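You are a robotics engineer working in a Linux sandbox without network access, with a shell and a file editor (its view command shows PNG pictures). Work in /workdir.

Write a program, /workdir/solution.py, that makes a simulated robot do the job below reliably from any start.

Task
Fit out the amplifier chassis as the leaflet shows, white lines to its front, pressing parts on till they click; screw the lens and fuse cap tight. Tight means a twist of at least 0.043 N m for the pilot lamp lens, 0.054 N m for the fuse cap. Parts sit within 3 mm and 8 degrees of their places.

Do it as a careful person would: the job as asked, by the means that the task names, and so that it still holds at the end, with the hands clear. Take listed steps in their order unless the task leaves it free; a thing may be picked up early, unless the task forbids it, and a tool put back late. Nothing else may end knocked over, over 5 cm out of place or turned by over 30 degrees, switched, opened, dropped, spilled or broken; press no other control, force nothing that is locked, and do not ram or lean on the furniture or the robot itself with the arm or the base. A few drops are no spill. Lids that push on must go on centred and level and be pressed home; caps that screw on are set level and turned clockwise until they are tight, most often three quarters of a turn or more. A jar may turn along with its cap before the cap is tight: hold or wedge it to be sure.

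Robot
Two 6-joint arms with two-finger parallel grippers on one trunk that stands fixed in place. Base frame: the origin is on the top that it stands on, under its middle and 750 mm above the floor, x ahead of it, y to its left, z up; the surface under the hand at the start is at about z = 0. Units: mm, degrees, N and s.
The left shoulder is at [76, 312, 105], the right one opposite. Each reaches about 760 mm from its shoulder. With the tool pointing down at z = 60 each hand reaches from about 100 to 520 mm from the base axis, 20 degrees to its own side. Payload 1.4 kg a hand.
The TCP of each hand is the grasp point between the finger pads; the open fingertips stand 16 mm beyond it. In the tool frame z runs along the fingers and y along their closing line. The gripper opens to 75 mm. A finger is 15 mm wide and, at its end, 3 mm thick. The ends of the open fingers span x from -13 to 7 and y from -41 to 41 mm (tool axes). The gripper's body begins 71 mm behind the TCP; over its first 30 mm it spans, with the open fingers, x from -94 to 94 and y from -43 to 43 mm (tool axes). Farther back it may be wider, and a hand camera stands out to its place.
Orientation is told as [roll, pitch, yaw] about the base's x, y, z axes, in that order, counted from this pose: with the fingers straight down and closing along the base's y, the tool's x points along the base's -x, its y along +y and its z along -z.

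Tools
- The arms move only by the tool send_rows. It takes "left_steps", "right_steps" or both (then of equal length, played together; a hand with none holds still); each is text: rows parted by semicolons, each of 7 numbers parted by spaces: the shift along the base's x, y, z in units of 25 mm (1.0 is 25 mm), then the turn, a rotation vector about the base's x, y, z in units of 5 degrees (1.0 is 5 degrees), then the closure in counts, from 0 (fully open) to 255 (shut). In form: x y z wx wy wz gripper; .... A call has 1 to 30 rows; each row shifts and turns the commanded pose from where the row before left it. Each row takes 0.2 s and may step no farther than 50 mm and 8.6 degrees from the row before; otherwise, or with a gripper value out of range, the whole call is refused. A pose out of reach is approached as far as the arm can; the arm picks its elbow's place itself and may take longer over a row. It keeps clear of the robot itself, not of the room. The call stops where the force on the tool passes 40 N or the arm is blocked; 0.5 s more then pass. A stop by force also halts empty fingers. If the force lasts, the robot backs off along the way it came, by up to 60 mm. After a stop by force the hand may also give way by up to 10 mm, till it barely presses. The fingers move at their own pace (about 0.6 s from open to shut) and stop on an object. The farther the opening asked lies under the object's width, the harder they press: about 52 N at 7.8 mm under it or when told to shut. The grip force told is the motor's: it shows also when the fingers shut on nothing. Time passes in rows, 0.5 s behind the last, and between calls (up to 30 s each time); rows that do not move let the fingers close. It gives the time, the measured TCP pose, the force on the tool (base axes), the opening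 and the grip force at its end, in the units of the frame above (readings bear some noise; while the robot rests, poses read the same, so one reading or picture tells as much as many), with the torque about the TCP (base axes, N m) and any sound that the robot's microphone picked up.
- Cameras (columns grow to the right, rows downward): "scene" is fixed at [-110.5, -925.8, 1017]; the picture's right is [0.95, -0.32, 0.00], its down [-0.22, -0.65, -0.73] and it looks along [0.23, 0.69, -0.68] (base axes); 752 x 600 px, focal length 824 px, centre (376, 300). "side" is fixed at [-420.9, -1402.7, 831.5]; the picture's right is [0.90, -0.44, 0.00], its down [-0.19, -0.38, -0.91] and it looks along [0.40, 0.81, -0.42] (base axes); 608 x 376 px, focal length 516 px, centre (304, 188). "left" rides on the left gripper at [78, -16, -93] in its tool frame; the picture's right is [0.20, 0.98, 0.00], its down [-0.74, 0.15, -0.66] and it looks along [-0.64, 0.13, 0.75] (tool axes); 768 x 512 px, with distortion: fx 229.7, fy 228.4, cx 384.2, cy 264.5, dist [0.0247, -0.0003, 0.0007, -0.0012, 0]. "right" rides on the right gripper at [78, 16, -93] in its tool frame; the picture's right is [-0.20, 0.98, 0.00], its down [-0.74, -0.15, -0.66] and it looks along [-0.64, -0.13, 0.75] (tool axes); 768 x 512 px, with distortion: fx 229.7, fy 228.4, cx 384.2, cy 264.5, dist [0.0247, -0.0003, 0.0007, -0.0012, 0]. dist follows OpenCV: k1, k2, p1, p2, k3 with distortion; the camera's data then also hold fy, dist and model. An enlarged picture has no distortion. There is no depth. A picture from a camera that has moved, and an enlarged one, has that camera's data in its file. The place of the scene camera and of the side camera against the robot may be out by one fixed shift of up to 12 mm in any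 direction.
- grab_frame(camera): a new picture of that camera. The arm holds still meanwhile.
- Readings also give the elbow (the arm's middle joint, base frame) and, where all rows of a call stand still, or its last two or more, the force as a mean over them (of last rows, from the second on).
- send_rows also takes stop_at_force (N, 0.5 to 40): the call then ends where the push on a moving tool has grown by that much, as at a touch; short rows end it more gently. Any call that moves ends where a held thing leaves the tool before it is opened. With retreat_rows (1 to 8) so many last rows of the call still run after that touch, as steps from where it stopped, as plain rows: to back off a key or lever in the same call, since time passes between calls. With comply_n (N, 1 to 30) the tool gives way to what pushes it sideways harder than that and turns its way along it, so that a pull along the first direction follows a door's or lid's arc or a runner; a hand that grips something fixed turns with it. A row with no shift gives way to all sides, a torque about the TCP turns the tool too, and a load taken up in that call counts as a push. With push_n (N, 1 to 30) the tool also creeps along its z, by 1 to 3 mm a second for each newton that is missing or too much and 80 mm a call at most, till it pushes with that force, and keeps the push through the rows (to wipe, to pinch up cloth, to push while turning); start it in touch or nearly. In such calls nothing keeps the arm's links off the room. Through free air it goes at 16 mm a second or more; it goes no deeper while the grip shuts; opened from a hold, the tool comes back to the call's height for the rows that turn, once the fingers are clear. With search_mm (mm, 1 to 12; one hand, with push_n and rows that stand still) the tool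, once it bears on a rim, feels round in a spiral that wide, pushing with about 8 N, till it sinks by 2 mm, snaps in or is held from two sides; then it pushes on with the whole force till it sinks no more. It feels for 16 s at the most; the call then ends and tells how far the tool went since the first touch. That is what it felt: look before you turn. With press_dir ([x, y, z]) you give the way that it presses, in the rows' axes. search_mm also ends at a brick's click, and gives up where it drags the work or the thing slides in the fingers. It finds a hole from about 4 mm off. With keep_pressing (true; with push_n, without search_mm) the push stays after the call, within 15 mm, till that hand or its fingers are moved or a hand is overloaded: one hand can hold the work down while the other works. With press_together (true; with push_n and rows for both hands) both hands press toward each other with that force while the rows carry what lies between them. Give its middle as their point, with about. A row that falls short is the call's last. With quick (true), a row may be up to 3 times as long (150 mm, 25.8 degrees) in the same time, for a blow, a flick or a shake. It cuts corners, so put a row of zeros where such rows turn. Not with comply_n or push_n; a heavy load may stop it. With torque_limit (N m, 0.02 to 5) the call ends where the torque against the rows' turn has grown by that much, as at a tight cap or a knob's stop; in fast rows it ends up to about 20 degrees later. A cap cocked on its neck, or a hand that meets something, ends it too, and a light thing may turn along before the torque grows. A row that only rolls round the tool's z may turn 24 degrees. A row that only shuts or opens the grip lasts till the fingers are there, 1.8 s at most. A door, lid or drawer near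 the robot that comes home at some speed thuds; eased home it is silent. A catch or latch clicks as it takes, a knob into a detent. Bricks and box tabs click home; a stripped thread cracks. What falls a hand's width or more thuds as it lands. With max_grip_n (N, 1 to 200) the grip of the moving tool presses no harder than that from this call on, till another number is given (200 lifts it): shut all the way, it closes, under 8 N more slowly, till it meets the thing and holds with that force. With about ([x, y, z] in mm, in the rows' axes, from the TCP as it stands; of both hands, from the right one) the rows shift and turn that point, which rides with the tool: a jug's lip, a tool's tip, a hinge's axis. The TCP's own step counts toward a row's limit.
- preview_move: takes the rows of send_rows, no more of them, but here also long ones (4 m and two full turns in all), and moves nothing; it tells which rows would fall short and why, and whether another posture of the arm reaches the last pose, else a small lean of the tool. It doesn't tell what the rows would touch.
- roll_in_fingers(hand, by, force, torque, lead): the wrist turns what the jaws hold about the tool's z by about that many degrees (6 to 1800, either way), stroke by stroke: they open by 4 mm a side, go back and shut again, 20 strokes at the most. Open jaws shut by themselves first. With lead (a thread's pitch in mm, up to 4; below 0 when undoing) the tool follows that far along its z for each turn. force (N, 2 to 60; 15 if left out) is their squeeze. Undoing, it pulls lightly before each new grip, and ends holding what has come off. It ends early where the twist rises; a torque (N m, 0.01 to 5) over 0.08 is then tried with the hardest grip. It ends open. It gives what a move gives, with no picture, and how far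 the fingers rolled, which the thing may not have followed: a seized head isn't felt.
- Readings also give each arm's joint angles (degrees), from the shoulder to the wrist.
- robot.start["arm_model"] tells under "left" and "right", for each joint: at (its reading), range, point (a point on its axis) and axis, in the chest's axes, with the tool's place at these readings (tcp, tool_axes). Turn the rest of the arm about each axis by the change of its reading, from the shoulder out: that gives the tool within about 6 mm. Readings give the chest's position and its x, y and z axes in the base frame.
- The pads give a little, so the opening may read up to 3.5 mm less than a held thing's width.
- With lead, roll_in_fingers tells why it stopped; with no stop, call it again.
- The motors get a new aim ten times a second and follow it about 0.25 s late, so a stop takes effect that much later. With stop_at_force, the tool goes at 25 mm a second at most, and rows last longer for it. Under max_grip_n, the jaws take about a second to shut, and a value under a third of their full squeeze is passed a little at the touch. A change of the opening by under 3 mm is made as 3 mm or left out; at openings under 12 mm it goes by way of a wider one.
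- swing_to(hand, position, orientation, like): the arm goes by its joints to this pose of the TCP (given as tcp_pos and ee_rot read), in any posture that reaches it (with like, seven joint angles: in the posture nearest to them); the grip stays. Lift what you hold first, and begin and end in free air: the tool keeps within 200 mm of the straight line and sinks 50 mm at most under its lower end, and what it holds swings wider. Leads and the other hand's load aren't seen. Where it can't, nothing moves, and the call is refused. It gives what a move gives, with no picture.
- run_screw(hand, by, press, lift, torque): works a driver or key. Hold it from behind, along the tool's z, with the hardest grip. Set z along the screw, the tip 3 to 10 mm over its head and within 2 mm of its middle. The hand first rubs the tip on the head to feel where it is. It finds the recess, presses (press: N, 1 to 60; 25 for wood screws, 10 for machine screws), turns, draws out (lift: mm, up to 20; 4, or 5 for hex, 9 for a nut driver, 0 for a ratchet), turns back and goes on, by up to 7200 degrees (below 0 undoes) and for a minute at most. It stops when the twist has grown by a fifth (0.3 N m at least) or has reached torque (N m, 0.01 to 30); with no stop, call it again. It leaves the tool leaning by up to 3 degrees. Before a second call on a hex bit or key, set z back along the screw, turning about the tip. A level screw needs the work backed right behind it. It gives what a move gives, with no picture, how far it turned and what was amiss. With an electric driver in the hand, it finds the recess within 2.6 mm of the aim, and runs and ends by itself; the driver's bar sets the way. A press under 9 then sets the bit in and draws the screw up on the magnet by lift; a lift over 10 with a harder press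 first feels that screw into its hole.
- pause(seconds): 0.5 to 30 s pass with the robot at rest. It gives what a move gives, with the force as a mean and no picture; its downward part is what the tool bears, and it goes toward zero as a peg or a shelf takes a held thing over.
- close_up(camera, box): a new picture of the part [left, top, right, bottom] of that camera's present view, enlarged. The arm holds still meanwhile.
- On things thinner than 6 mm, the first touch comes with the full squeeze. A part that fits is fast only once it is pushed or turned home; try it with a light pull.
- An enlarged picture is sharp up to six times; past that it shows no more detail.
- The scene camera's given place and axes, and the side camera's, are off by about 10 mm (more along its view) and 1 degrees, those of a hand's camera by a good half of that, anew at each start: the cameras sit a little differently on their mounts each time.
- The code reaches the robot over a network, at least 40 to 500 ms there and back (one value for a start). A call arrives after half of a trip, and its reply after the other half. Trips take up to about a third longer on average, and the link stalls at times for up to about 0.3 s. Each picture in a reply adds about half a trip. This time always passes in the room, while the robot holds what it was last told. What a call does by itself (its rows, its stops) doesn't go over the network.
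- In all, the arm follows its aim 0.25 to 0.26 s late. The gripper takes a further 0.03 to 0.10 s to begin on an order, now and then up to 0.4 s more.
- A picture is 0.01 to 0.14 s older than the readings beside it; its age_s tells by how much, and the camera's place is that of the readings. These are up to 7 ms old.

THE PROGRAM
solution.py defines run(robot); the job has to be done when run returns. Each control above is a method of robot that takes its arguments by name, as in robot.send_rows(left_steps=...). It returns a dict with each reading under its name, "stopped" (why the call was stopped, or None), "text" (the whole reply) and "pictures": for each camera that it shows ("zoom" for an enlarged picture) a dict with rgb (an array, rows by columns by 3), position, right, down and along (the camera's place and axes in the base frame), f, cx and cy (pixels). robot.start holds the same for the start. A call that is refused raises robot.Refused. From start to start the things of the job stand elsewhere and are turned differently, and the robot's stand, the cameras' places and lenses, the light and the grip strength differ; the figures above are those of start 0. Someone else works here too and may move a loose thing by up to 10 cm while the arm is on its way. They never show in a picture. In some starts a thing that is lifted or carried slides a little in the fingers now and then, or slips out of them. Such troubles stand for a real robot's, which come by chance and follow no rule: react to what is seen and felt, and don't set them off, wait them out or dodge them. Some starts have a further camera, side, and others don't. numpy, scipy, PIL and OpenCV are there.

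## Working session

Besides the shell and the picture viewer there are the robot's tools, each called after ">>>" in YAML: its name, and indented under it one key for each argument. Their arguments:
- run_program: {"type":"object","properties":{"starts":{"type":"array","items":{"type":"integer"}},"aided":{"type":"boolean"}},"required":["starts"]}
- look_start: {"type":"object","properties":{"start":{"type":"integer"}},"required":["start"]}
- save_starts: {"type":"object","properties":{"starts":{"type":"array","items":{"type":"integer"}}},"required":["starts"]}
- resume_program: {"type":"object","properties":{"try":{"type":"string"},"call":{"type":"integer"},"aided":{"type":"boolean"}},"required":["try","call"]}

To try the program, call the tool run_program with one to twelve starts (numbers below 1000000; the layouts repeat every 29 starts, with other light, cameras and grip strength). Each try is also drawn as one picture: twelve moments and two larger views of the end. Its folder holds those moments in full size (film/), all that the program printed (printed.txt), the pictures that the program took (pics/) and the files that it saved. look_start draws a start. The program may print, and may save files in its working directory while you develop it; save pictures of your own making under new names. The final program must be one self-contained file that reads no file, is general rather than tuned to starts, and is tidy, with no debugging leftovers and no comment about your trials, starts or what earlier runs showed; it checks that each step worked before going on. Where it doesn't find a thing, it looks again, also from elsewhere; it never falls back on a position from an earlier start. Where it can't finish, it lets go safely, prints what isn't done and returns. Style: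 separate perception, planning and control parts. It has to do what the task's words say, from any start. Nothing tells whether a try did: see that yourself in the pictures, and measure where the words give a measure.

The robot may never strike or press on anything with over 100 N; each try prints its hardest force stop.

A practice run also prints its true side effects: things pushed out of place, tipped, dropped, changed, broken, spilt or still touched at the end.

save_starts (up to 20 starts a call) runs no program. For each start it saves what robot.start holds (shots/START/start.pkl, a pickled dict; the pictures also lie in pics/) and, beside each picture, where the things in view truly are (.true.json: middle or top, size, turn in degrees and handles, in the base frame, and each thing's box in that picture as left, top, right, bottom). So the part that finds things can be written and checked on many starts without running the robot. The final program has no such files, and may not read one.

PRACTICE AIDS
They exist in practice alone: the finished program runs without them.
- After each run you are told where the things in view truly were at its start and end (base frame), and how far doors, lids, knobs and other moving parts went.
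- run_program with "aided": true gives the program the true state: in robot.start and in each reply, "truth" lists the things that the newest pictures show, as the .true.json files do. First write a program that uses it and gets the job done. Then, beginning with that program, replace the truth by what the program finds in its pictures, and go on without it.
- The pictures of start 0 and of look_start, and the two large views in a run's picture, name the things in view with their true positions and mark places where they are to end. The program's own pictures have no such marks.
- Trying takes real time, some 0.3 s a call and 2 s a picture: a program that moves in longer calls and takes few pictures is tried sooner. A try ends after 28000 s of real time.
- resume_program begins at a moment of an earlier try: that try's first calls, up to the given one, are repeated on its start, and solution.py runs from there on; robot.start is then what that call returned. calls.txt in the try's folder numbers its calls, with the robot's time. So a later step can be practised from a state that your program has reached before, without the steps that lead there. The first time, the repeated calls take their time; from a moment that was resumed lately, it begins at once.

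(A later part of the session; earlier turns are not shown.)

```bash
cd /workdir; cat src/e_find.py src/f_paths.py
```

```text
# ======================================================================================
# Perception: finding the parts, their exact poses and their white lines
# ======================================================================================


CONVINCING = 0.31


class Ground:
    """The height of what a part can rest on, all over the bench."""

    CORNER, SIZE = vec(-260, -640), (520, 1280)

    def __init__(self):
        x, y = np.meshgrid(*[corner + 0.5 + np.arange(size) for corner, size in zip(self.CORNER, self.SIZE)], indexing="ij")
        self.map = np.zeros(self.SIZE, np.float32)
        for solid in floors() + fixtures():
            dx, dy = np.abs(x - solid.T[0, 3]), np.abs(y - solid.T[1, 3])
            over = np.hypot(dx, dy) < solid.half[0] if solid.round else (dx < solid.half[0]) & (dy < solid.half[1])
            self.map[over] = np.maximum(self.map[over], solid.T[2, 3] + solid.half[2])
        self.furniture = Room(furniture())
        for holes, radius in ((BIG_HOLES, 12.5), (SMALL_HOLES, 8.5), ([FUSE_STAND], 6.0)):
            for hole in holes:
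                self.map[np.hypot(x - hole[0], y - hole[1]) < radius] = MAT_TOP

    def under(self, points):
        cells = np.clip(points[..., :2] - self.CORNER, 0, np.subtract(self.SIZE, 1)).astype(int)
        return self.map[cells[..., 0], cells[..., 1]]

    def gap(self, kind, middles, axes):
        """How far each pose of a part hangs over the ground; below zero it is sunk in."""
        down = unit(axes * axes[:, 2:] - EZ + 1e-4 * EX)
        points = hull_of(kind) @ np.stack([down, np.cross(axes, down), axes], 1) + middles[:, None]
        return (points[..., 2] - self.under(points)).min(1)


@functools.lru_cache(maxsize=None)
def hull_of(kind):
    """Points on a part's surface, counted from its middle."""
    rings = [(h, r) for h, r, _ in kind.outline if r > 0.55 * kind.radius or h == 0]
    if kind.glass:
        rings += [(h, kind.glass[2]) for h in np.linspace(*kind.glass[:2], 5)]
    rings += [((h0 + h1) / 2 + d, r0) for (h0, r0, _), (h1, r1, _) in zip(kind.outline, kind.outline[1:]) if h1 - h0 > 40 for d in (-15, 0, 15)]
    return np.array([r * level(a) + (h - kind.length / 2) * EZ for h, r in rings for a in (0, 60, -60, 180)])


def support_for(kind, middles, axes, scans, sharpness):
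    """How much the pictures speak for each pose, per picture that shows it."""
    total, shown, _ = np.sum([scan.evidence(kind, middles, axes, sharpness) for scan in scans], 0)
    return total / (shown + 0.4)


def likeness(part, scans):
    """How much the pictures speak for a part, per millimetre of its edges; over CONVINCING it is there."""
    total, _, length = np.sum([scan.evidence(part.kind, part.middle[None], part.axis[None], 1) for scan in scans], 0)
    return float(total[0] / (length[0] + 25))


def refine(part, scans, ground, shift, lean, sharpnesses, draws=120):
    """A resting part, moved by about this shift and lean (toward its x and y) to where it fits the pictures best."""
    kind, middle, R, lean = part.kind, part.middle, part.T[:3, :3], np.radians(lean) * np.ones(2)
    for sharpness in sharpnesses:
        def poses(changes):
            return middle + changes[:, :3], unit(R[:, 2] + changes[:, 3:] @ R[:, :2].T)

        def score(changes):
            middles, axes = poses(changes)
            gap = ground.gap(kind, middles, axes)
            return support_for(kind, middles, axes, scans, sharpness) - 0.25 * kind.length * np.log(1 + (gap / 2) ** 2)

        change, fit = best_guess(score, np.diag(vec(shift, shift, shift / 2, *lean)), 2 * draws, 4, draws)
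        (middle,), (axis,) = poses(change[None])
        R, shift, lean = frame_on_axis(axis, R[:, 0]), shift * 0.4, lean * 0.4
    return placed(kind, middle, axis, R[:, 0], fit)


def settled(part, scans, ground, shift, lean, sharpnesses, draws=120):
    """Like refine, but a part is taken to stand upright or to lie flat unless the pictures clearly deny it."""
    kind = part.kind
    free = refine(part, scans, ground, shift, lean, sharpnesses, draws)
    if abs(free.tilt - 90) < 12:
        true = placed(kind, free.middle, level(heading(free.axis)) - kind.droop * EZ, EZ)
        true = refine(true, scans, ground, shift / 2, (0, lean / 2), sharpnesses, draws // 2)
    elif abs(free.tilt - 90) > 65:
        axis = np.sign(free.axis[2]) * EZ
        true = placed(kind, free.middle + 0.3 * kind.length * axis[2] * (free.axis - axis), axis, free.T[:3, 0])
        true = refine(true, scans, ground, max(shift / 2, angle_between(axis, free.axis) / 8), 0, sharpnesses, draws // 2)
        if not kind.pins[0]:
            return true
    else:
        return free
    true.score *= 1.15
    return max(free, true, key=lambda p: p.score)


def rough_poses(kind, spots, ground):
    """Every way that a part may stand, lean or lie over these spots, as middles and axes."""
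    axes = [EZ] + [level(a) for a in range(0, 360, 20 if kind.length > 30 else 30)]
    axes += [unit(level(a) + steep * EZ) for steep in (1, 2.6) for a in range(0, 360, 45)] if kind.pins[0] else [-EZ]
    axes = np.repeat(axes, len(spots), 0)
    middles = np.resize(spots, axes.shape)
    feet = middles - axes * kind.length * 0.4
    level_with = np.where(axes[:, 2] > 0.1, ground.under(feet), np.minimum(ground.under(middles), (ground.under(feet) + ground.under(2 * middles - feet)) / 2 + 5))
    middles[:, 2] = level_with + np.abs(axes[:, 2]) * kind.length / 2 + np.hypot(axes[:, 0], axes[:, 1]) * kind.radius * (1 - 0.6 * axes[:, 2])
    return middles, axes


def square(middle, half):
    return middle[0] - half, middle[0] + half, middle[1] - half, middle[1] + half


def candidates(kind, count, areas, scans, ground):
    """The most likely poses of a kind of part at so many places within areas, fitted to the pictures."""
    spots = np.array([(x, y, 10.0) for x0, x1, y0, y1 in areas for x in np.arange(x0, x1, 4.5) for y in np.arange(y0, y1, 4.5)])
    spots[:, 2] += ground.under(spots)
    spots = spots[ground.furniture.distances(spots).min(1) > 0]
    worth = np.array([scan.worth(spots) for scan in scans]) if len(spots) else np.zeros((len(scans), 0))
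    middles, axes = [], []
    for i, scan in enumerate(scans):
        own = spots[(worth.argmax(0) == i) & (worth[i] > 0)]
        if len(own):
            m, a = rough_poses(kind, own, ground)
            score = np.concatenate([scan.evidence(kind, m[k:k + 1500], a[k:k + 1500], 0)[0] for k in range(0, len(m), 1500)])
            best = np.argsort(-score)[:len(score) // 40 + 20]
            middles.append(m[best])
            axes.append(a[best])
    if not middles:
        return []
    middles, axes = np.concatenate(middles), np.concatenate(axes)
    score = support_for(kind, middles, axes, scans, 0)
    found = []
    for _ in range(count):
        if score.max() < 5:
            break
        near = np.linalg.norm(middles - middles[score.argmax()], axis=1) < 9 + 0.25 * kind.length
        local, tried = score * near, []
        while len(tried) < 4 and local.max() > 0.45 * score.max():
            k = local.argmax()
            tried.append(refine(placed(kind, middles[k], axes[k]), scans, ground, 3.5, 10 * (axes[k, 2] < 1), [0], 40))
            local[axes @ axes[k] > 0.75] = 0
        found += [settled(part, scans, ground, 1.6, 5, [1], 60) for part in sorted(tried, key=lambda p: -p.score)[:2]]
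        score[near] = 0
    return found


def overlap(a, b):
    """How deep two parts are sunk into each other."""
    balls = a.balls()
    return float((balls[:, 3] - Room(b.solids()).distances(balls[:, :3]).min(1)).max())


def find_parts(wanted, areas, scans, ground, known=()):
    """Up to the wanted number of each kind of part within areas, other than the known ones.

    The most convincing is taken first, and what it hides no longer speaks for any other."""
    options = [part for kind, count in wanted.items() if count for part in candidates(kind, count + 3, areas, scans, ground)]
    found = []
    while True:
        options = [part for part in options if sum(other.kind is part.kind for other in found) < wanted[part.kind]
                   and ground.furniture.distances(part.middle[None]).min() > 0.4 * part.kind.radius
                   and all(overlap(part, other) < 5 for other in found[-1:] or known)]
        merits = [likeness(part, scans) for part in options]
        merits = [part.score * min(merit, 0.8) * (merit > CONVINCING) for part, merit in zip(options, merits)]
        if max(merits, default=0) < 8:
            return found
        part = settled(options[np.argmax(merits)], scans, ground, 1.2, 3, (1, 2), 80)
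        find_line(part, scans)
        found.append(part)
        for scan in scans:
            scan.cover(part.balls())


def find_again(part, scan, ground, others):
    """Brings a resting part's pose up to date from a close picture; False if it is not there."""
    kind = part.kind
    options = [settled(part, [scan], ground, 2.5, 4, (0, 1), 80)]
    if likeness(options[0], [scan]) < 0.6:
        options += candidates(kind, 1, [square(part.middle, 27.1)], [scan], ground)
    best = max(options, key=lambda option: option.score)
    if not kind.pins[0]:
        reverse = settled(placed(kind, best.middle, -best.axis), [scan], ground, 1.2, 2, (1,), 50)
        best = reverse if reverse.score > best.score + 4 else best
    if likeness(best, [scan]) < CONVINCING or any(overlap(best, other) > 7 for other in others):
        return False
    best = settled(best, [scan], ground, 0.8, 2, (2,), 80)
    part.line_seen &= norm(best.middle - part.middle) < 4
    part.T = pose(frame_on_axis(best.axis, part.T[:3, 0]), best.T[:3, 3])
    find_line(part, [scan])
    return True


def find_in_hand(part, tool, scan):
    """Brings a held part's pose up to date from a picture; gives whether it has clearly slid."""
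    kind, R = part.kind, tool[:3, :3]
    to_middle = (part.middle - apply(tool, 6 * EZ)) @ part.axis
    pivot, leans = part.middle - to_middle * part.axis, np.array([cross(R[:, 1], part.axis), R[:, 1]])

    def fit(spread, sharpnesses, start):
        def poses(changes):
            axes = unit(part.axis + np.radians(changes[:, 3:]) @ leans)
            return pivot + changes[:, :3] @ R.T + to_middle * axes, axes

        def score(changes):
            return scan.evidence(kind, *poses(changes), sharpness)[0] - 2 * np.sum((changes / spread) ** 2, 1)

        for step, sharpness in enumerate(sharpnesses):
            start = start + best_guess(lambda c: score(start + c), np.diag(spread) * 0.4 ** step, 300, 4, 100)[0]
        (middle,), (axis,) = poses(start[None])
        return placed(kind, middle, axis, part.T[:3, 0], float(score(start[None])[0]))

    swing = 1.0 if kind.length > 35 else 0.1  # a picture does not tell how a short part leans
    kept = fit(vec(1.2, 0.4, 0.9, 1.6 * swing, 0.6 * swing), (1, 2), np.zeros(5))
    moved = fit(vec(5, 0.4, 7, 9 * swing, 0.6 * swing), (0, 1, 2), np.zeros(5))
    slid = moved.score > kept.score + 0.25 * max(kept.score, 40) and likeness(moved, [scan]) > 0.38
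    part.T = (moved if slid else kept).T
    find_line(part, [scan])
    return slid


def find_on_seat(part, scan):
    """Whether a picture shows a part on its seat, where it is thought to be; looks for its white line there."""
    def score(shifts):
        return scan.evidence(part.kind, part.middle + shifts, np.tile(EZ, (len(shifts), 1)), 1)[0]

    seen = Part(part.kind, shifted(part.T, best_guess(score, np.diag(vec(1.2, 1.2, 0.6)), 150, 3, 60)[0]))
    find_line(seen, [scan])
    if seen.line_seen:
        part.T[:3, :3] = seen.T[:3, :3]
    return likeness(seen, [scan]) > CONVINCING


def line_evidence(part, scan, angles, shifts):
    """For the white line at each angle round a part (rows) and shifted aside (columns):
    how strongly it shows there, and how well that place is seen."""
    R = part.T[:3, :3]
    out = np.array([R @ level(a) for a in angles])[:, None, None, None]
    aside = np.cross(part.axis, out)
    total = weight = 0.0
    for (h0, r0), (h1, r1), width, contrast in part.kind.line:
        heights, radii = (np.linspace(a, b, 7)[:, None, None] for a, b in ((h0, h1), (r0, r1)))
        across = width * vec(-1.15, -0.33, 0.33, 1.15)[:, None] + shifts[:, None, None, None] * (h0 == h1)
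        on_side = float(h0 != h1)
        points = part.T[:3, 3] + heights * part.axis + (radii - on_side * across ** 2 / (2 * r1)) * out + across * aside
        normals = unit(out + across / r1 * aside) if on_side else part.axis
        white, seen = scan.whiteness(points)
        facing = np.sum(unit(scan.view.eye - points) * normals, -1)
        sight = (seen * np.clip((facing - 0.12) * 4, 0, 1)).min(-1) * min(1.0, contrast) ** 0.5
        ridge = np.clip((white[..., 1:3].mean(-1) - white[..., ::3].max(-1)) / contrast, -0.3, 2.0)
        total, weight = total + np.mean(ridge * sight, -1), weight + sight.mean(-1)
    return total, weight


def find_line(part, scans):
    """Turns a part's x to its white line if the pictures show it, else to the side that they show least."""
    if not part.kind.line:
        return
    angles, shifts = np.arange(0, 360, 1.5), np.linspace(-0.8, 0.8, 9)
    total, weight = np.sum([line_evidence(part, scan, angles, shifts) for scan in scans], 0)
    strength = ndimage.gaussian_filter1d(total / (weight + 0.15), 1.5, axis=0, mode="wrap") - 0.12 * shifts ** 2
    sight = weight[:, 4]
    if strength.max() > 0.5:
        part.T, part.line_seen = part.T @ pose(rot(EZ * angles[strength.max(1).argmax()])), True
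    elif sight[0] > 0.5 or not part.line_seen:
        likely = ndimage.gaussian_filter1d(np.exp(-6 * sight) * (2 + np.cos(np.radians(angles))), 20, mode="wrap")
        part.T, part.line_seen = part.T @ pose(rot(EZ * angles[likely.argmax()])), False


# ======================================================================================
# Planning: the arm's shape, clear paths and places to look from
# ======================================================================================

OPEN = 75.0


def finger_edge(z):
    """The x of a finger's sloping edge; its straight edge is at x = 7 and its tip at z = 16."""
    return np.interp(z, (-50, -40, -20, 0, 8, 16), (-95, -68, -44, -24, -13, -8))


@functools.lru_cache(maxsize=None)
def hand_balls(gap, side):
    """Balls (x, y, z, radius in the tool frame) that fill the fingers, the gripper and its camera."""
    balls = []
    for z in (15.5, 10, 4, -3, -11, -20, -30, -41, -53):
        r = np.interp(z, (-55, -30, -10, 0, 7, 16), (22, 13, 8, 5.5, 4.4, 3)) / 2
        far = finger_edge(z)
        for x in np.linspace(7 - r, far + r, 1 + math.ceil((7 - far - 2 * r) / max(5, 1.6 * r))):
            balls += [(x, s * (gap / 2 + r), z, r) for s in (1, -1)]
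    wide = max(45, gap / 2 + 25) - 12
    balls += [(x, y, -77, 12.5) for x in np.linspace(-83, -5, 5) for y in np.linspace(-wide, wide, 6)]
    balls += [(-44, 0, z, 31) for z in (-105, -130, -155, -178)]
    balls += [(-15 + 93 * t, -16 * side * t, -118, 10) for t in np.linspace(0, 1, 7)]
    return np.array(balls + [(88, -16 * side, -103, 20)], float)


@functools.lru_cache(maxsize=None)
def hand_groups(gap, closed_gap, side):
    """The hand's balls, its closed fingertips and the wrist in groups of neighbours.

    The balls are made the larger the farther they are from the fingertips."""
    closed = hand_balls(closed_gap, side)
    balls = np.concatenate([hand_balls(gap, side), closed[closed[:, 2] > 0], [(-44, 0, -225, 42)]])
    balls[:, 3] += 0.03 * np.maximum(np.hypot(balls[:, 0], balls[:, 2] - 8) - 15, 0)
    groups = [balls]
    while len(groups) < 16:
        group = groups.pop(int(np.argmax([np.ptp(g[:, :3], axis=0).max() * len(g) ** 0.5 for g in groups])))
        along = group[:, np.ptp(group[:, :3], axis=0).argmax()]
        groups += [group[along <= along.mean()], group[along > along.mean()]]
    return np.array([np.resize(group, (max(map(len, groups)), 4)) for group in groups])


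class Clearance:
    """How far an arm, with its fingers at a gap and a load (balls in the tool frame), keeps from a room."""

    LEVERS = np.radians(vec(430, 430, 380, 260, 190, 110))

    def __init__(self, model, room, gap, load=None):
        self.model, self.room = model, room
        self.balls = hand_balls(round(gap), model.kinematics.sign_of_side)
        if load is not None:
            self.balls = np.concatenate([self.balls, load])

    def of_hand(self, T):
        return float((self.room.distances(apply(T, self.balls[:, :3])).min(1) - self.balls[:, 3]).min())

    def of_arm(self, q):
        (shoulder, elbow, wrist, root), T = self.model.chain(q)
        links = np.concatenate([np.linspace(elbow, wrist, 7), [(wrist + root) / 2]])
        clear = self.room.distances(np.concatenate([apply(T, self.balls[:, :3]), links])).min(1)
        clear -= np.concatenate([self.balls[:, 3], np.full(len(links), 38.0)])
        return float(min(clear.min(), 3.5 * self.model.kinematics.folding_margin(q), (root - shoulder) @ level(q[0]) - 45))

    def travel(self, a, b):
        """About the farthest that any point of the hand goes between two postures."""
        return norm((b - a) * self.LEVERS)


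def plan_path(clearance, start, goal, margin=16.0):
    """Postures from start to goal, clear of the room between each and the next; None if none are found.

    Close to either end the path may come as near to things as that end does."""
    ends = [(q, min(clearance.of_arm(q) - 1.0, margin)) for q in (start, goal)]

    def spare(q):
        wanted = min([margin] + [clear + 0.2 * clearance.travel(q, end) for end, clear in ends])
        return clearance.of_arm(q) - wanted

    def reach(a, b):
        """How much of the way from a to b is free."""
        length, done = clearance.travel(a, b), 0.0
        room = spare(a)
        while done < length:
            ahead = min(length, done + max(7.0, 0.8 * room))
            room = spare(a + (b - a) * ahead / length)
            if room < 0:
                return done / length
            done = ahead
        return 1.0

    if reach(start, goal) == 1.0:
        return [start, goal]
    random = np.random.default_rng(0)
    kinematics = clearance.model.kinematics
    low = np.maximum(np.minimum(start, goal) - (25, 35, 45, 50, 30, 50), kinematics.low + 5)
    high = np.minimum(np.maximum(start, goal) + (25, 12, 20, 20, 30, 50), kinematics.high - 5)
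    trees = [[[start]], [[goal]]]
    for attempt in range(500):
        target, tips = random.uniform(low, high), []
        for tree in trees[::1 if attempt % 2 else -1]:
            branch = min(tree, key=lambda path: clearance.travel(path[-1], target))
            share = reach(branch[-1], target)
            if share == 0:
                break
            target = branch[-1] + (target - branch[-1]) * (share if share == 1 else 0.85 * share)
            tree.append(branch + [target])
            tips.append(share)
        if len(tips) == 2 and tips[1] == 1.0:
            return shorten(trees[0][-1] + trees[1][-1][-2::-1], clearance, reach, random)
    return None


def shorten(path, clearance, reach, random):
    """Drops corners of a path and draws the others in, as far as it stays clear."""
    for attempt in range(12):
        i = 1
        while i < len(path) - 1:
            before, corner, after = path[i - 1:i + 2]
            if attempt % 4 == 0 and reach(before, after) == 1.0:
                del path[i]
                continue
            middle = before + (after - before) * random.uniform(0.2, 0.8)
            drawn = corner + (middle - corner) * random.uniform(0.0, 0.7, 6)
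            if reach(before, drawn) == 1.0 and reach(drawn, after) == 1.0:
                path[i] = drawn
            i += 1
    return path


def way_clear(clearance, q):
    """Where the tool gets farthest from things by a short straight move, without first coming nearer to them."""
    model, kinematics = clearance.model, clearance.model.kinematics
    tool, start = model.tool(q), clearance.of_arm(q)
    best, merit = tool, min(start, 18.0)
    for main in (-tool[:3, 2], EZ):
        for way in [main] + [unit(main + aside * level(a)) for aside in (0.35, 1.0, 4.0) for a in range(0, 360, 45)]:
            for far in range(5, 76, 5):
                T = shifted(tool, far * way)
                posture = model.joints(T)
                if kinematics.margin(posture) < min(kinematics.margin(q), 1.0) or clearance.of_arm(posture) < min(start, 4.0) - 1.2:
                    break
                worth = min(clearance.of_arm(posture), 18.0) - far / 40 - 2 * norm(way - main)
                best, merit = max((best, merit), (T, worth), key=lambda option: option[1])
    return best


def way_out(clearance, tool, part, rise=25.0):
    """The tool's poses that lift a part it has just gripped, drawing it out sideways first if that is clearer."""
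    if part.tilt < 60:
        return [shifted(tool, rise * part.axis)]

    def squeeze(aside):
        steps = [aside * share for share in (0.3, 0.6, 1)] + [aside + rise * share * EZ for share in (0.2, 0.5, 1)]
        return sum(max(0.0, 1.5 - clearance.of_hand(shifted(tool, step))) for step in steps) + norm(aside) / 20

    aside = min([0 * EZ] + [far * level(a) + 0.5 * EZ for far in (5, 12, 25, 38, 50) for a in range(0, 360, 30)], key=squeeze)
    return [shifted(tool, aside), shifted(tool, aside + rise * EZ)]


def tool_turns(tilts, yaw_step):
    """Orientations of the tool: pointing down or leaning by these angles, at every heading."""
    leans = [rot(level(a) * tilt) for tilt in tilts for a in range(0, 360, 45 if tilt else 360)]
    return np.array([lean @ rot(EZ * yaw) @ TOOL_DOWN for lean in leans for yaw in range(0, 360, yaw_step)])


LOOKING_TURNS = tool_turns((0, 10, 20, 30, 42), 15)


def viewpoint(clearance, now, eye, target, margin=22.0, heading_wanted=None):
    """A clear posture, close to the present one, with the camera at eye and the target well in its picture."""
    model = clearance.model
    lens = vec(CAMERA_AT[0], -16 * model.kinematics.sign_of_side, CAMERA_AT[2])
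    way = unit(target - eye) @ LOOKING_TURNS
    down = np.degrees(np.arctan2(-way[:, 0], way[:, 2]))
    across = np.degrees(np.arcsin(way[:, 1]))
    off_centre = np.hypot((down - 14) / 9, across / 22)
    poses = np.array([pose(R, eye - R @ lens) for R in LOOKING_TURNS[off_centre < 1]]).reshape(-1, 4, 4)
    postures = model.rough_joints(poses)
    cost = np.linalg.norm((postures - now) * clearance.LEVERS, axis=1) + 110 * off_centre[off_centre < 1]
    if heading_wanted is not None:
        cost += 8 * np.abs(wrap(np.degrees(np.arctan2(-poses[:, 1, 0], -poses[:, 0, 0])) - heading_wanted))
    reached = model.kinematics.margin(postures) > 5
    return next((q for q in postures[reached][np.argsort(cost[reached])][:40] if clearance.of_arm(q) > margin), None)
```

```bash
cd /workdir; cat src/g_moves.py src/h_arm.py
```

```text
# ======================================================================================
# Planning: the next move for a part. It goes to its seat if one hold suits both ends. Else it
# is stood upright where a hand can take it from above, or first laid down where that can be done.
# All costs are in the same units, of which one more move costs MOVE.
# ======================================================================================

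MOVE = 12.0
SPINS = np.arange(0, 360, 15)
TURNS = np.array([pose(rot(EZ * angle)) for angle in SPINS])
SUMS = (np.arange(len(SPINS))[:, None] + np.arange(len(SPINS))) % len(SPINS)


def grips_at(spin, lean, height, deep, aside):
    """Poses of the tool in a part's frame: it leans from the part's axis, and the axis at this
    height passes so deep beyond the TCP and so far aside from it."""
    grips = np.tile(np.eye(4), (len(spin), 1, 1))
    grips[:, :3, :3] = Rotation.from_euler("ZY", np.column_stack([spin, lean]), degrees=True).as_matrix() @ TOOL_DOWN
    grips[:, :3, 3] = np.outer(height, EZ) + np.einsum("nij,nj->ni", grips[:, :3, :3], np.column_stack([1 + 0 * deep, aside, -deep]))
    return grips


class Holds:
    """Ways to hold a kind of part, short of a turn round its axis.

    For each: the tool's pose in the part's frame, how far it leans from the axis, the gap and a
    cost, which is infinite if the pads would not bear."""

    def __init__(self, kind, grips):
        heights = np.arange(0.25, kind.length, 0.5)
        x, _, z = np.einsum("nji,nhj->inh", grips[:, :3, :3], np.outer(heights, EZ) - grips[:, None, :3, 3])
        radii, nearby = (kind.girth(heights) * ((z < 16 + spare) & (x < 7 + spare) & (x > finger_edge(z) - spare)) for spare in (0, 2.5))
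        touched = (radii > radii.max(1, keepdims=True) - 0.5) & (radii > 0)
        count = np.maximum(touched.sum(1), 1)
        deep = np.where(touched, z, 16).min(1)
        self.grips, self.gaps = grips, 2 * radii.max(1)
        self.leans = np.round(np.degrees(np.arccos(np.clip(-grips[:, 2, 2], -1, 1))))
        self.costs = 60 / np.minimum(count, 50) + 5 * (self.gaps < 1.4 * kind.radius) + 4 * (2 * nearby.max(1) > self.gaps + 1)
        self.costs += (self.leans > 30) * (np.abs(touched @ heights / count - kind.length / 2) / 25 + 0.15 * np.maximum(deep - 6, 0))
        self.costs[(count < 8) | (z.min(1) < -48) | (deep > 13.2) | (np.where(touched, z, -99).max(1) < 4)] = np.inf


@functools.lru_cache(maxsize=None)
def usual_grips(kind):
    rows = []
    for lean in [0] + [sign * lean for lean in (12, 25, 40, 50, 57, 66, 78, 90, 105, 120, 135) for sign in (1, -1)]:
        step = 7.0 if kind.length > 35 else 3.0 if abs(lean) > 30 else 1.5
        rows += [(0, lean, height, deep, 0) for height in np.arange(kind.length - 2, 2, -step) for deep in (11, 6.5)[:1 + (abs(lean) > 30)]]
    grips = grips_at(*np.array(rows).T)
    return grips[np.isfinite(Holds(kind, grips).costs)]


def way_back(kind, grip):
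    """How far the tool has to draw back from a grip for its fingertips to be well off the part."""
    if angle_between(grip[:3, 2], -EZ) > 30:
        return 38.0
    return kind.length - grip[2, 3] + 16 + 8


class Move:
    """An arm takes a part with the tool at grip, in the part's frame, and brings it to the pose place."""

    def __init__(self, cost, arm=None, part=None, grip=None, gap=0.0, opening=0.0, place=None):
        self.cost, self.arm, self.part, self.grip = cost, arm, part, grip
        self.gap, self.opening, self.place, self.seated = gap, opening, place, False

    def tool_at_end(self, held):
        """The tool's pose that brings the part to its place, if the part has the pose held in the tool frame."""
        R = self.place[:3, :3]
        if not (self.seated and self.part.kind.line):
            comes = (self.place @ self.grip @ held)[:3, :3]
            R = align(comes[:, 2], R[:, 2]) @ comes
        return pose(R, self.place[:3, 3]) @ inv(held)


def cheapest(moves):
    return min(moves, key=lambda move: move.cost, default=Move(np.inf))


class Planner:
    """Plans for one part and its seat. rooms holds what each arm has to keep clear of.

    whim spreads the costs at random, so that a move that has failed need not be chosen again."""

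    def __init__(self, rooms, ground, part, seat, whim, random, spare=12.0):
        self.rooms, self.ground, self.part, self.seat, self.kind = rooms, ground, part, seat, part.kind
        self.opening, self.whim, self.random = 2 * part.kind.radius + spare, whim, random
        self.holds, self.takes = Holds(part.kind, usual_grips(part.kind)), {}
        straight = np.flatnonzero(self.holds.leans <= (0 if seat.lead else 12 if seat.pressed else 25 if part.tilt < 30 else 66))
        self.fits = {arm: self._fits(arm, straight) for arm in rooms}
        self.least_fit = min(fit.min(initial=3 * MOVE) for _, fit in self.fits.values())

    def room_for_hand(self, arm, tools):
        """For poses of the open hand: how far the joints keep from their limits, and the hand from the room."""
        margin = arm.kinematics.margin(arm.model.rough_joints(tools))
        groups = hand_groups(round(self.opening), round(2 * self.kind.radius - 1), arm.kinematics.sign_of_side)
        clear = np.full(margin.shape, -99.0)
        clear[margin > 0] = self.rooms[arm].least_distance(tools[margin > 0], groups, 6.0)
        return margin, clear

    def _strain(self, arm, tools, among):
        """The cost of having the open hand at each of these poses; infinite where it cannot be."""
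        tools, strain = tools[among], np.full(among.shape, np.inf)
        margin, clear = self.room_for_hand(arm, tools)
        stretch = np.maximum(np.linalg.norm(tools[:, :2, 3] - arm.foot[:2], axis=1) - 380, 0)
        ease = 0.25 * np.maximum(13 - margin, 0) + (stretch / 60) ** 2 + np.arccos(np.clip(-tools[:, 2, 2], -1, 1))
        strain[among] = np.where((margin > 5) & (clear > 0.7), 3 / (np.abs(clear) + 0.7) - 0.45, np.inf) + ease
        return strain

    def _table(self, arm, T, chosen, rise=25.0):
        """The costs of the chosen holds (rows) at each turn (columns) on the part at a pose.

        The hand also has to rise from there and to draw back along its fingers."""
        tools = T @ TURNS @ self.holds.grips[chosen, None]
        back, raised = tools.copy(), tools.copy()
        back[..., 3] -= tools[..., 2] * np.array([way_back(self.kind, grip) for grip in self.holds.grips[chosen]])[:, None, None]
        raised[..., 2, 3] += rise
        margin = np.minimum(*[arm.kinematics.margin(arm.model.rough_joints(poses)) for poses in (back, raised)])
        table = self._strain(arm, tools, margin > 4) + 0.2 * np.maximum(9 - margin, 0)
        return table + 0.3 * self._strain(arm, back, np.isfinite(table)) + self.whim * self.random.random(table.shape)

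    def _fits(self, arm, chosen):
        """The holds with which an arm can seat the part, and their costs."""
        seat = self.seat
        table = self._table(arm, seat.pose(seat.home), chosen, seat.clear + 7 - seat.home)
        table += (self.holds.costs + self.holds.leans / 8)[chosen, None]
        if seat.lead:
            beside = [[np.roll(np.isfinite(table), way * step, 1) for step in range(1, 17)] for way in (1, -1)]
            sweep = 15 * np.cumprod(beside, 1).sum((0, 1))
            table += np.where(sweep < 60, np.inf, 1200 / np.maximum(sweep, 1) - 5)
        elif self.kind.pins[0] and self.kind.line:
            table += 1.5 * (np.abs(wrap(SPINS - 180)) > 50)
        best = np.argsort(table.min(1))[:10]
        best = best[np.isfinite(table[best].min(1))]
        return chosen[best], table[best]

    def _takes(self, arm):
        """The costs of all holds on the part where it is."""
        if arm not in self.takes:
            self.takes[arm] = self._table(arm, self.part.T, np.arange(len(self.holds.costs))) + self.holds.costs[:, None]
        return self.takes[arm]

    def can_be_taken(self):
        return any(np.isfinite(self._takes(arm)).any() for arm in self.rooms)

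    def take_only_by(self, offers):
        """Lets the part be taken by these (arm, grip, cost) alone."""
        first = len(self.holds.grips)
        self.holds = Holds(self.kind, np.array([*self.holds.grips] + [grip for _, grip, _ in offers]))
        self.takes = {arm: np.full((len(self.holds.grips), len(SPINS)), np.inf) for arm in self.rooms}
        for row, (arm, _, cost) in enumerate(offers, first):
            self.takes[arm][row, 0] = cost
        return self

    def reach_in(self):
        """For a part that none of the usual holds can get at: seeks the clearest grips between and beside them."""
        low, high = vec(-180, -135, 2, 8, -4), vec(180, 135, self.kind.length - 2, 13, 4)
        offers = []
        for arm in self.rooms:
            guesses = self.random.uniform(low, high, (12000, 5))
            for step in range(7):
                holds = Holds(self.kind, grips_at(*guesses.T)) if step else None
                tools = self.part.T @ grips_at(*guesses.T)
                margin, clear = self.room_for_hand(arm, tools)
                back = np.minimum(*self.room_for_hand(arm, tools @ pose(p=-30 * EZ))) if step else margin
                costs = -3 * np.minimum(np.minimum(clear, margin - 6), back - 3) + (holds.costs if step else 0)
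                best = np.argsort(costs)[:40 if step else 150]
                found = [(arm, grips_at(*guesses[i:i + 1].T)[0], costs[i] + 18) for i in best[:6] if clear[i] > -0.5 and min(margin[i], back[i]) > 0]
                spread = self.random.normal(size=(500, 5)) * (8, 8, 4, 1.5, 1.5) * 0.7 ** step
                guesses = np.concatenate([guesses[best], np.clip(guesses[self.random.choice(best, 500)] + spread, low, high)])
            offers += found
        return self.take_only_by(offers)

    def _move(self, arm, chosen, table, T, future):
        """The best move to the pose T, or to a turn of it, with the future costs of each turn."""
        if not len(chosen):
            return Move(np.inf)
        total = self._takes(arm)[chosen, :, None] + table[:, SUMS] + future
        row, spin, turn = np.unravel_index(total.argmin(), total.shape)
        hold = chosen[row]
        return Move(total.min(), arm, self.part, TURNS[spin] @ self.holds.grips[hold], self.holds.gaps[hold],
                    self.opening, T @ TURNS[turn])

    def _best_takes(self, arm, count):
        """The cheapest holds on the part where it is, of as many different leans as may be."""
        costs, leans = self._takes(arm).min(1), self.holds.leans
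        rank = costs + 0.5 * np.sum((leans == leans[:, None]) & (costs < costs[:, None]), 1)
        best = np.argsort(rank)[:count]
        return best[np.isfinite(costs[best])]

    def to_seat(self):
        if self.part.line_hidden:
            return Move(np.inf)
        turns = np.where(SPINS == 0, 0.0, np.inf if self.kind.line else 0.0)
        move = cheapest(self._move(arm, *self.fits[arm], self.seat.pose(self.seat.home), turns) for arm in self.rooms)
        move.seated = True
        return move

    def _onward(self, spot):
        """For the part upright at a spot, at each turn: the cost of getting it to its seat from there."""
        costs = np.full(len(SPINS), self.least_fit + 2 * MOVE + norm(spot - self.seat.place) / 25)
        for arm, (chosen, fit) in self.fits.items():
            if len(chosen):
                table = self._table(arm, pose(p=spot), chosen)
                costs = np.minimum(costs, (fit[:, :, None] + table[:, SUMS]).min((0, 1)))
        if not self.kind.line:
            return np.full(len(SPINS), MOVE + costs.min())
        return MOVE + ndimage.gaussian_filter1d(costs, 1 if self.part.line_seen else 2.5, mode="wrap")

    def _spots(self, arm, size, count):
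        """Free, flat places of this radius in an arm's reach, the best first, each with a cost."""
        spots = np.stack(np.meshgrid(np.arange(-170, 131, 15.0), np.arange(-500, 521, 15.0), [0.0]), -1).reshape(-1, 3)
        spots[:, 2] = self.ground.under(spots)
        around = self.ground.under(spots[:, None] + (size + 4) * np.array([level(a) for a in range(0, 360, 30)]))
        spots = spots[np.all(around == spots[:, 2:], 1) & np.isin(spots[:, 2], (0, MAT_TOP, CHASSIS_TOP))]
        out = np.linalg.norm(spots - arm.foot, axis=1)
        spots = spots[(out > 150) & (out < 480)]
        room = self.rooms[arm]
        beside = np.array([s.T[2, 3] + s.half[2] for s in room.solids]) > spots[:, 2:] + 1
        free = np.where(beside, room.distances(spots + 12 * EZ), np.inf).min(1) - size
        costs = 0.05 * np.maximum(35 - free, 0) + 1.2 * (spots[:, 2] == 0) + 4 * (spots[:, 2] == CHASSIS_TOP)
        costs += np.linalg.norm(spots - self.part.middle, axis=1) / 250 + np.linalg.norm(spots - self.seat.place, axis=1) / 400
        picked = []
        for i in np.argsort(costs)[free[np.argsort(costs)] > 9]:
            if len(picked) < count and all(norm(spots[i] - spot) > 40 for spot, _ in picked):
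                picked.append((spots[i], costs[i]))
        return picked

    def upright(self):
        best = Move(np.inf)
        for arm in self.rooms:
            chosen = self._best_takes(arm, 28)
            least = self._takes(arm).min() + MOVE + self.least_fit
            for spot, cost in self._spots(arm, self.kind.radius, 50) if len(chosen) else []:
                if np.isfinite(best.cost) and cost + least > best.cost - 0.8:
                    break
                table = self._table(arm, pose(p=spot), chosen)
                if np.isfinite(table).any():
                    best = cheapest([best, self._move(arm, chosen, table, pose(p=spot), self._onward(spot) + cost)])
        return best

    def laid_down(self):
        """The best move that leaves the part lying so that the same arm can stand it up."""
        holds, best = self.holds, Move(np.inf)
        leaning = np.flatnonzero((holds.leans >= 50) & (holds.leans <= 57))
        leaning = leaning[np.argsort(holds.costs[leaning])][:24]
        for arm in self.rooms:
            chosen = self._best_takes(arm, 12)
            if not len(chosen):
                continue
            stands = [self._table(arm, pose(p=spot), leaning).min(1) + cost for spot, cost in self._spots(arm, self.kind.radius, 14)]
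            stands = np.min(stands, 0, initial=2 * MOVE) + holds.costs[leaning]
            raising = np.argsort(stands)[:8]
            for spot, cost in self._spots(arm, self.kind.length / 2, 8):
                for angle in range(0, 360, 30):
                    T = placed(self.kind, spot + self.kind.radius * EZ, level(angle), EZ).T
                    table = self._table(arm, T, chosen)
                    if np.isfinite(table).any():
                        onward = (self._table(arm, T, leaning[raising]).min(1) + stands[raising]).min()
                        best = cheapest([best, self._move(arm, chosen, table, T, 2.5 * MOVE + cost + min(onward, 2 * MOVE))])
        return best


def next_move(planners, steps=(Planner.to_seat, Planner.upright, Planner.laid_down)):
    """The best move of the first sort that any of these planners finds."""
    for step in steps:
        move = cheapest(step(planner) for planner in planners)
        if np.isfinite(move.cost):
            return move
    return None


# ======================================================================================
# Control: one arm. Its joints are soft, so it is told poses through its model, and presses
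# by aiming beyond what it touches.
# ======================================================================================


class Setback(Exception):
    """A step did not go as it should."""


class GiveUp(Exception):
    """The job cannot go on."""


def closure_for(gap):
    return int(np.clip(round(255 * (1 - gap / OPEN)), 0, 255))


class Arm:
    BENCH_GUESS = vec(260.0, 120.0, 0.0)

    def __init__(self, robot, name):
        self.robot, self.name = robot, name
        self.kinematics = Kinematics(robot.start["arm_model"][name], robot.start["chest position"])
        self.model = ArmModel(self.kinematics, self.BENCH_GUESS)
        self.rest_posture = vec(50.0 * self.kinematics.sign_of_side, -28.0, 108.0, 80.0, 0.0, 0.0)
        self.closure, self.play, self.q, self.clicked = 0, 0.0, None, False
        self.part, self.held, self.held_gap = None, None, 0.0
        self._note(robot.start)
        self.aim = self.read

    def _note(self, reply):
        self.reply = reply
        self.read = pose_from_reading(reply[f"{self.name}_tcp_pos"], reply[f"{self.name}_ee_rot"])
        q = self.kinematics.inverse(self.read)
        self._note_swing(self.kinematics.from_reading(reply[f"{self.name}_joint angles"]) if np.isnan(q).any() else q)
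        self.gap = reply[f"{self.name}_finger_gap"]
        self.clicked |= bool(re.search(r"heard:.*(snap|click)", reply["text"]))
        if self.part:
            self.part.T = self.tool @ self.held

    def _note_swing(self, q):
        if self.q is not None:
            self.play = float(np.clip(self.play + (q[0] - self.q[0]) / 0.15, -1, 1))
        self.q = q

    @property
    def tool(self):
        """Where the tool truly is."""
        return self.model.tool(self.q, self.play)

    @property
    def aimed(self):
        """Where the tool would truly be if it touched nothing."""
        q = self.kinematics.inverse(self.aim)
        return self.tool if np.isnan(q).any() else self.model.tool(q, self.play)

    @property
    def foot(self):
        return self.model.on_bench(self.kinematics.base * (1, 1, 0))

    @property
    def load(self):
        """The held part as balls in the tool frame."""
        return Part(self.part.kind, self.held).balls() if self.part else None

    def solids(self, q=None):
        """The arm as an obstacle for the other one, with the room that the robot keeps round it."""
        (shoulder, elbow, wrist, root), T = self.model.chain(self.q if q is None else q)
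        return [post(shoulder + 60 * EZ, 85), rod(shoulder, elbow, 80), rod(elbow, wrist, 80), rod(wrist, root, 80),
                Solid(T @ pose(p=(5, 0, -110)), (140, 100, 90)), Solid(T @ pose(p=(-35, 0, -12)), (75, 80, 48))]

    def stand_solids(self):
        """The arm's own foot, and the mast that stands between the arms."""
        x, y, _ = self.foot
        mast = self.model.on_bench(vec(-20, 0, 0)) * (1, 1, 0)
        return [block((x - 52, x + 52, y - 118, y + 118), 35.0), post(vec(x, y, 130), 58), post(mast + 700 * EZ, 86)]

    def reaches(self, T, margin=-2.0):
        return self.kinematics.margin(self.model.joints(T, self.play)) > margin

    def posture(self, T):
        if not self.reaches(T):
            raise Setback(f"a pose is out of the {self.name} arm's reach")
        return self.model.joints(T, self.play)

    def _row(self, A, B):
        step = np.concatenate([(B[:3, 3] - A[:3, 3]) / 25.0, rotvec(B[:3, :3] @ A[:3, :3].T) / 5.0])
        return " ".join(f"{v:.4f}" for v in step) + f" {self.closure}"

    def _send(self, aims, **options):
        """Steps through these aims, given as the motors read them; gives why it has not got there, if so."""
        for first in range(0, len(aims), 30):
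            poses = [self.aim] + aims[first:first + 30]
            rows = "; ".join(self._row(A, B) for A, B in zip(poses, poses[1:]))
            try:
                self._note(self.robot.send_rows(**{f"{self.name}_steps": rows}, **options))
            except self.robot.Refused as refusal:
                raise Setback(f"a move was refused: {refusal}")
            stopped = self.reply["stopped"]
            self.aim = self.read if stopped else poses[-1]
            if self.part and (stopped or self.gap < 0.5 * self.held_gap):
                self._note(self.robot.pause(seconds=0.5))
                if self.gap < 0.5 * self.held_gap:
                    raise Setback(f"the {self.part.kind.name} has left the fingers")
            if stopped or "out of reach" in self.reply["text"]:
                return stopped or "a pose is out of its reach"
        return None

    def _send_all(self, aims, **options):
        stopped = self._send(aims, **options)
        if stopped:
            raise Setback(f"the {self.name} arm was stopped: {stopped}")

    def follow(self, path, stride=42.0):
        """Goes through a path of postures in free air, slowing down at its corners."""
        aims, self.aim = [], self.read
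        for a, b in zip(path, path[1:]):
            fine = [self.kinematics.forward(q) for q in np.linspace(a, b, 17)]
            gaps = np.array([pose_gap(A, B) for A, B in zip(fine, fine[1:])]).max(0) * 16
            count = math.ceil(max(gaps[0] / stride, gaps[1] / 8.2, 0.01))
            pace = np.concatenate([[0.35], np.ones(count - 1), [0.45, 0.2]])
            aims += [self.kinematics.forward(a + (b - a) * share) for share in np.cumsum(pace) / pace.sum()]
            self._note_swing(b)
        self._send_all(aims)
        if pose_gap(self.read, self.aim)[0] > 22:
            raise Setback(f"the {self.name} arm is held up")

    def _aims(self, poses, stride):
        """The aims along straight lines through true poses, at most a stride apart."""
        aims = [self.aim]
        for T in poses:
            A, B = aims[-1], self.kinematics.forward(self.posture(T))
            distance, angle = pose_gap(A, B)
            count = math.ceil(max(distance / stride, angle / 8.4, 0.01))
            aims += [blend(A, B, (i + 1) / count) for i in range(count)]
        return aims[1:]

    def glide(self, *poses, stride=8.0):
        self._send_all(self._aims(poses, stride))

    def close_in(self, T, last=8.0):
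        """Goes straight to a pose, and makes up for its lag before the last stretch; gives whether nothing held it up."""
        near = blend(T, self.tool, min(last / (pose_gap(T, self.tool)[0] + 1e-6), 0.6))
        for goal, within in ((near, 12.0), (T, 4.0)):
            self.aim = self.read
            self.glide(goal)
            if pose_gap(self.tool, goal)[0] > within:
                return False
        return True

    def twist(self, poses, torque):
        """Turns through true poses; gives whether this much torque has stopped it."""
        stopped = self._send(self._aims(poses, 12.0), torque_limit=torque)
        if stopped and "torque" not in stopped:
            raise Setback(f"the {self.name} arm was stopped: {stopped}")
        return bool(stopped)

    def settle(self, T, within=0.8, tries=3):
        """Corrects what the soft joints leave over; only for use in free air."""
        for _ in range(tries):
            if max(pose_gap(self.tool, T)) < within:
                break
            self.aim = self.read
            self.glide(T, stride=6.0)

    def press(self, q, force):
        """Presses the held part's foot straight down on what has stopped it at a posture."""
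        start = self.kinematics.inverse(self.aim)
        goal = np.clip(self.kinematics.pressing(q, self.held[:3, 3], force), self.kinematics.low + 1, self.kinematics.high - 1)
        count = math.ceil(np.abs(goal - start).max() / 0.8 + 0.01)
        self._send([self.kinematics.forward(step) for step in np.linspace(start, goal, count + 1)[1:]])

    def set_gap(self, gap, force=200):
        self.closure = closure_for(gap)
        self._send([self.aim], max_grip_n=force)

    def grip(self, part, force):
        """Closes the fingers on a part, which comes to lie midway between them."""
        self.set_gap(0, force)
        held = inv(self.tool) @ part.T
        touch = held[:3, 3] + held[:3, 2] * ((10 * EZ - held[:3, 3]) @ held[:3, 2])
        R = align(held[:3, 2], held[:3, 2] * (1, 0, 1))
        self.held = pose(R @ held[:3, :3], touch * (1, 0, 1) + R @ (held[:3, 3] - touch))
        self.part, self.held_gap = part, self.gap

    def release(self, gap, gently=False):
        """Opens the fingers; gently, they first let the part come to rest between them."""
        self.part = None
        if gently:
            self.set_gap(self.gap + 4.5)
        self.set_gap(gap)

    def picture(self, box=None):
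        """A picture from the hand's camera, or an enlarged part of it, with the lens's true pose."""
        if box is None:
            reply = self.robot.grab_frame(camera=self.name)
        else:
            reply = self.robot.close_up(camera=self.name, box=[int(round(b)) for b in box])
        view = View(reply["pictures"]["zoom" if box is not None else self.name])
        view.shot = Shot(self.q, self.play, inv(self.read) @ view.T)
        view.past_fingers = view.shot.lens[:3, :3].T @ vec(1.0, 0.0, 0.62)
        view.T, view.gap = self.model.camera(view.shot), self.gap
        return view
```

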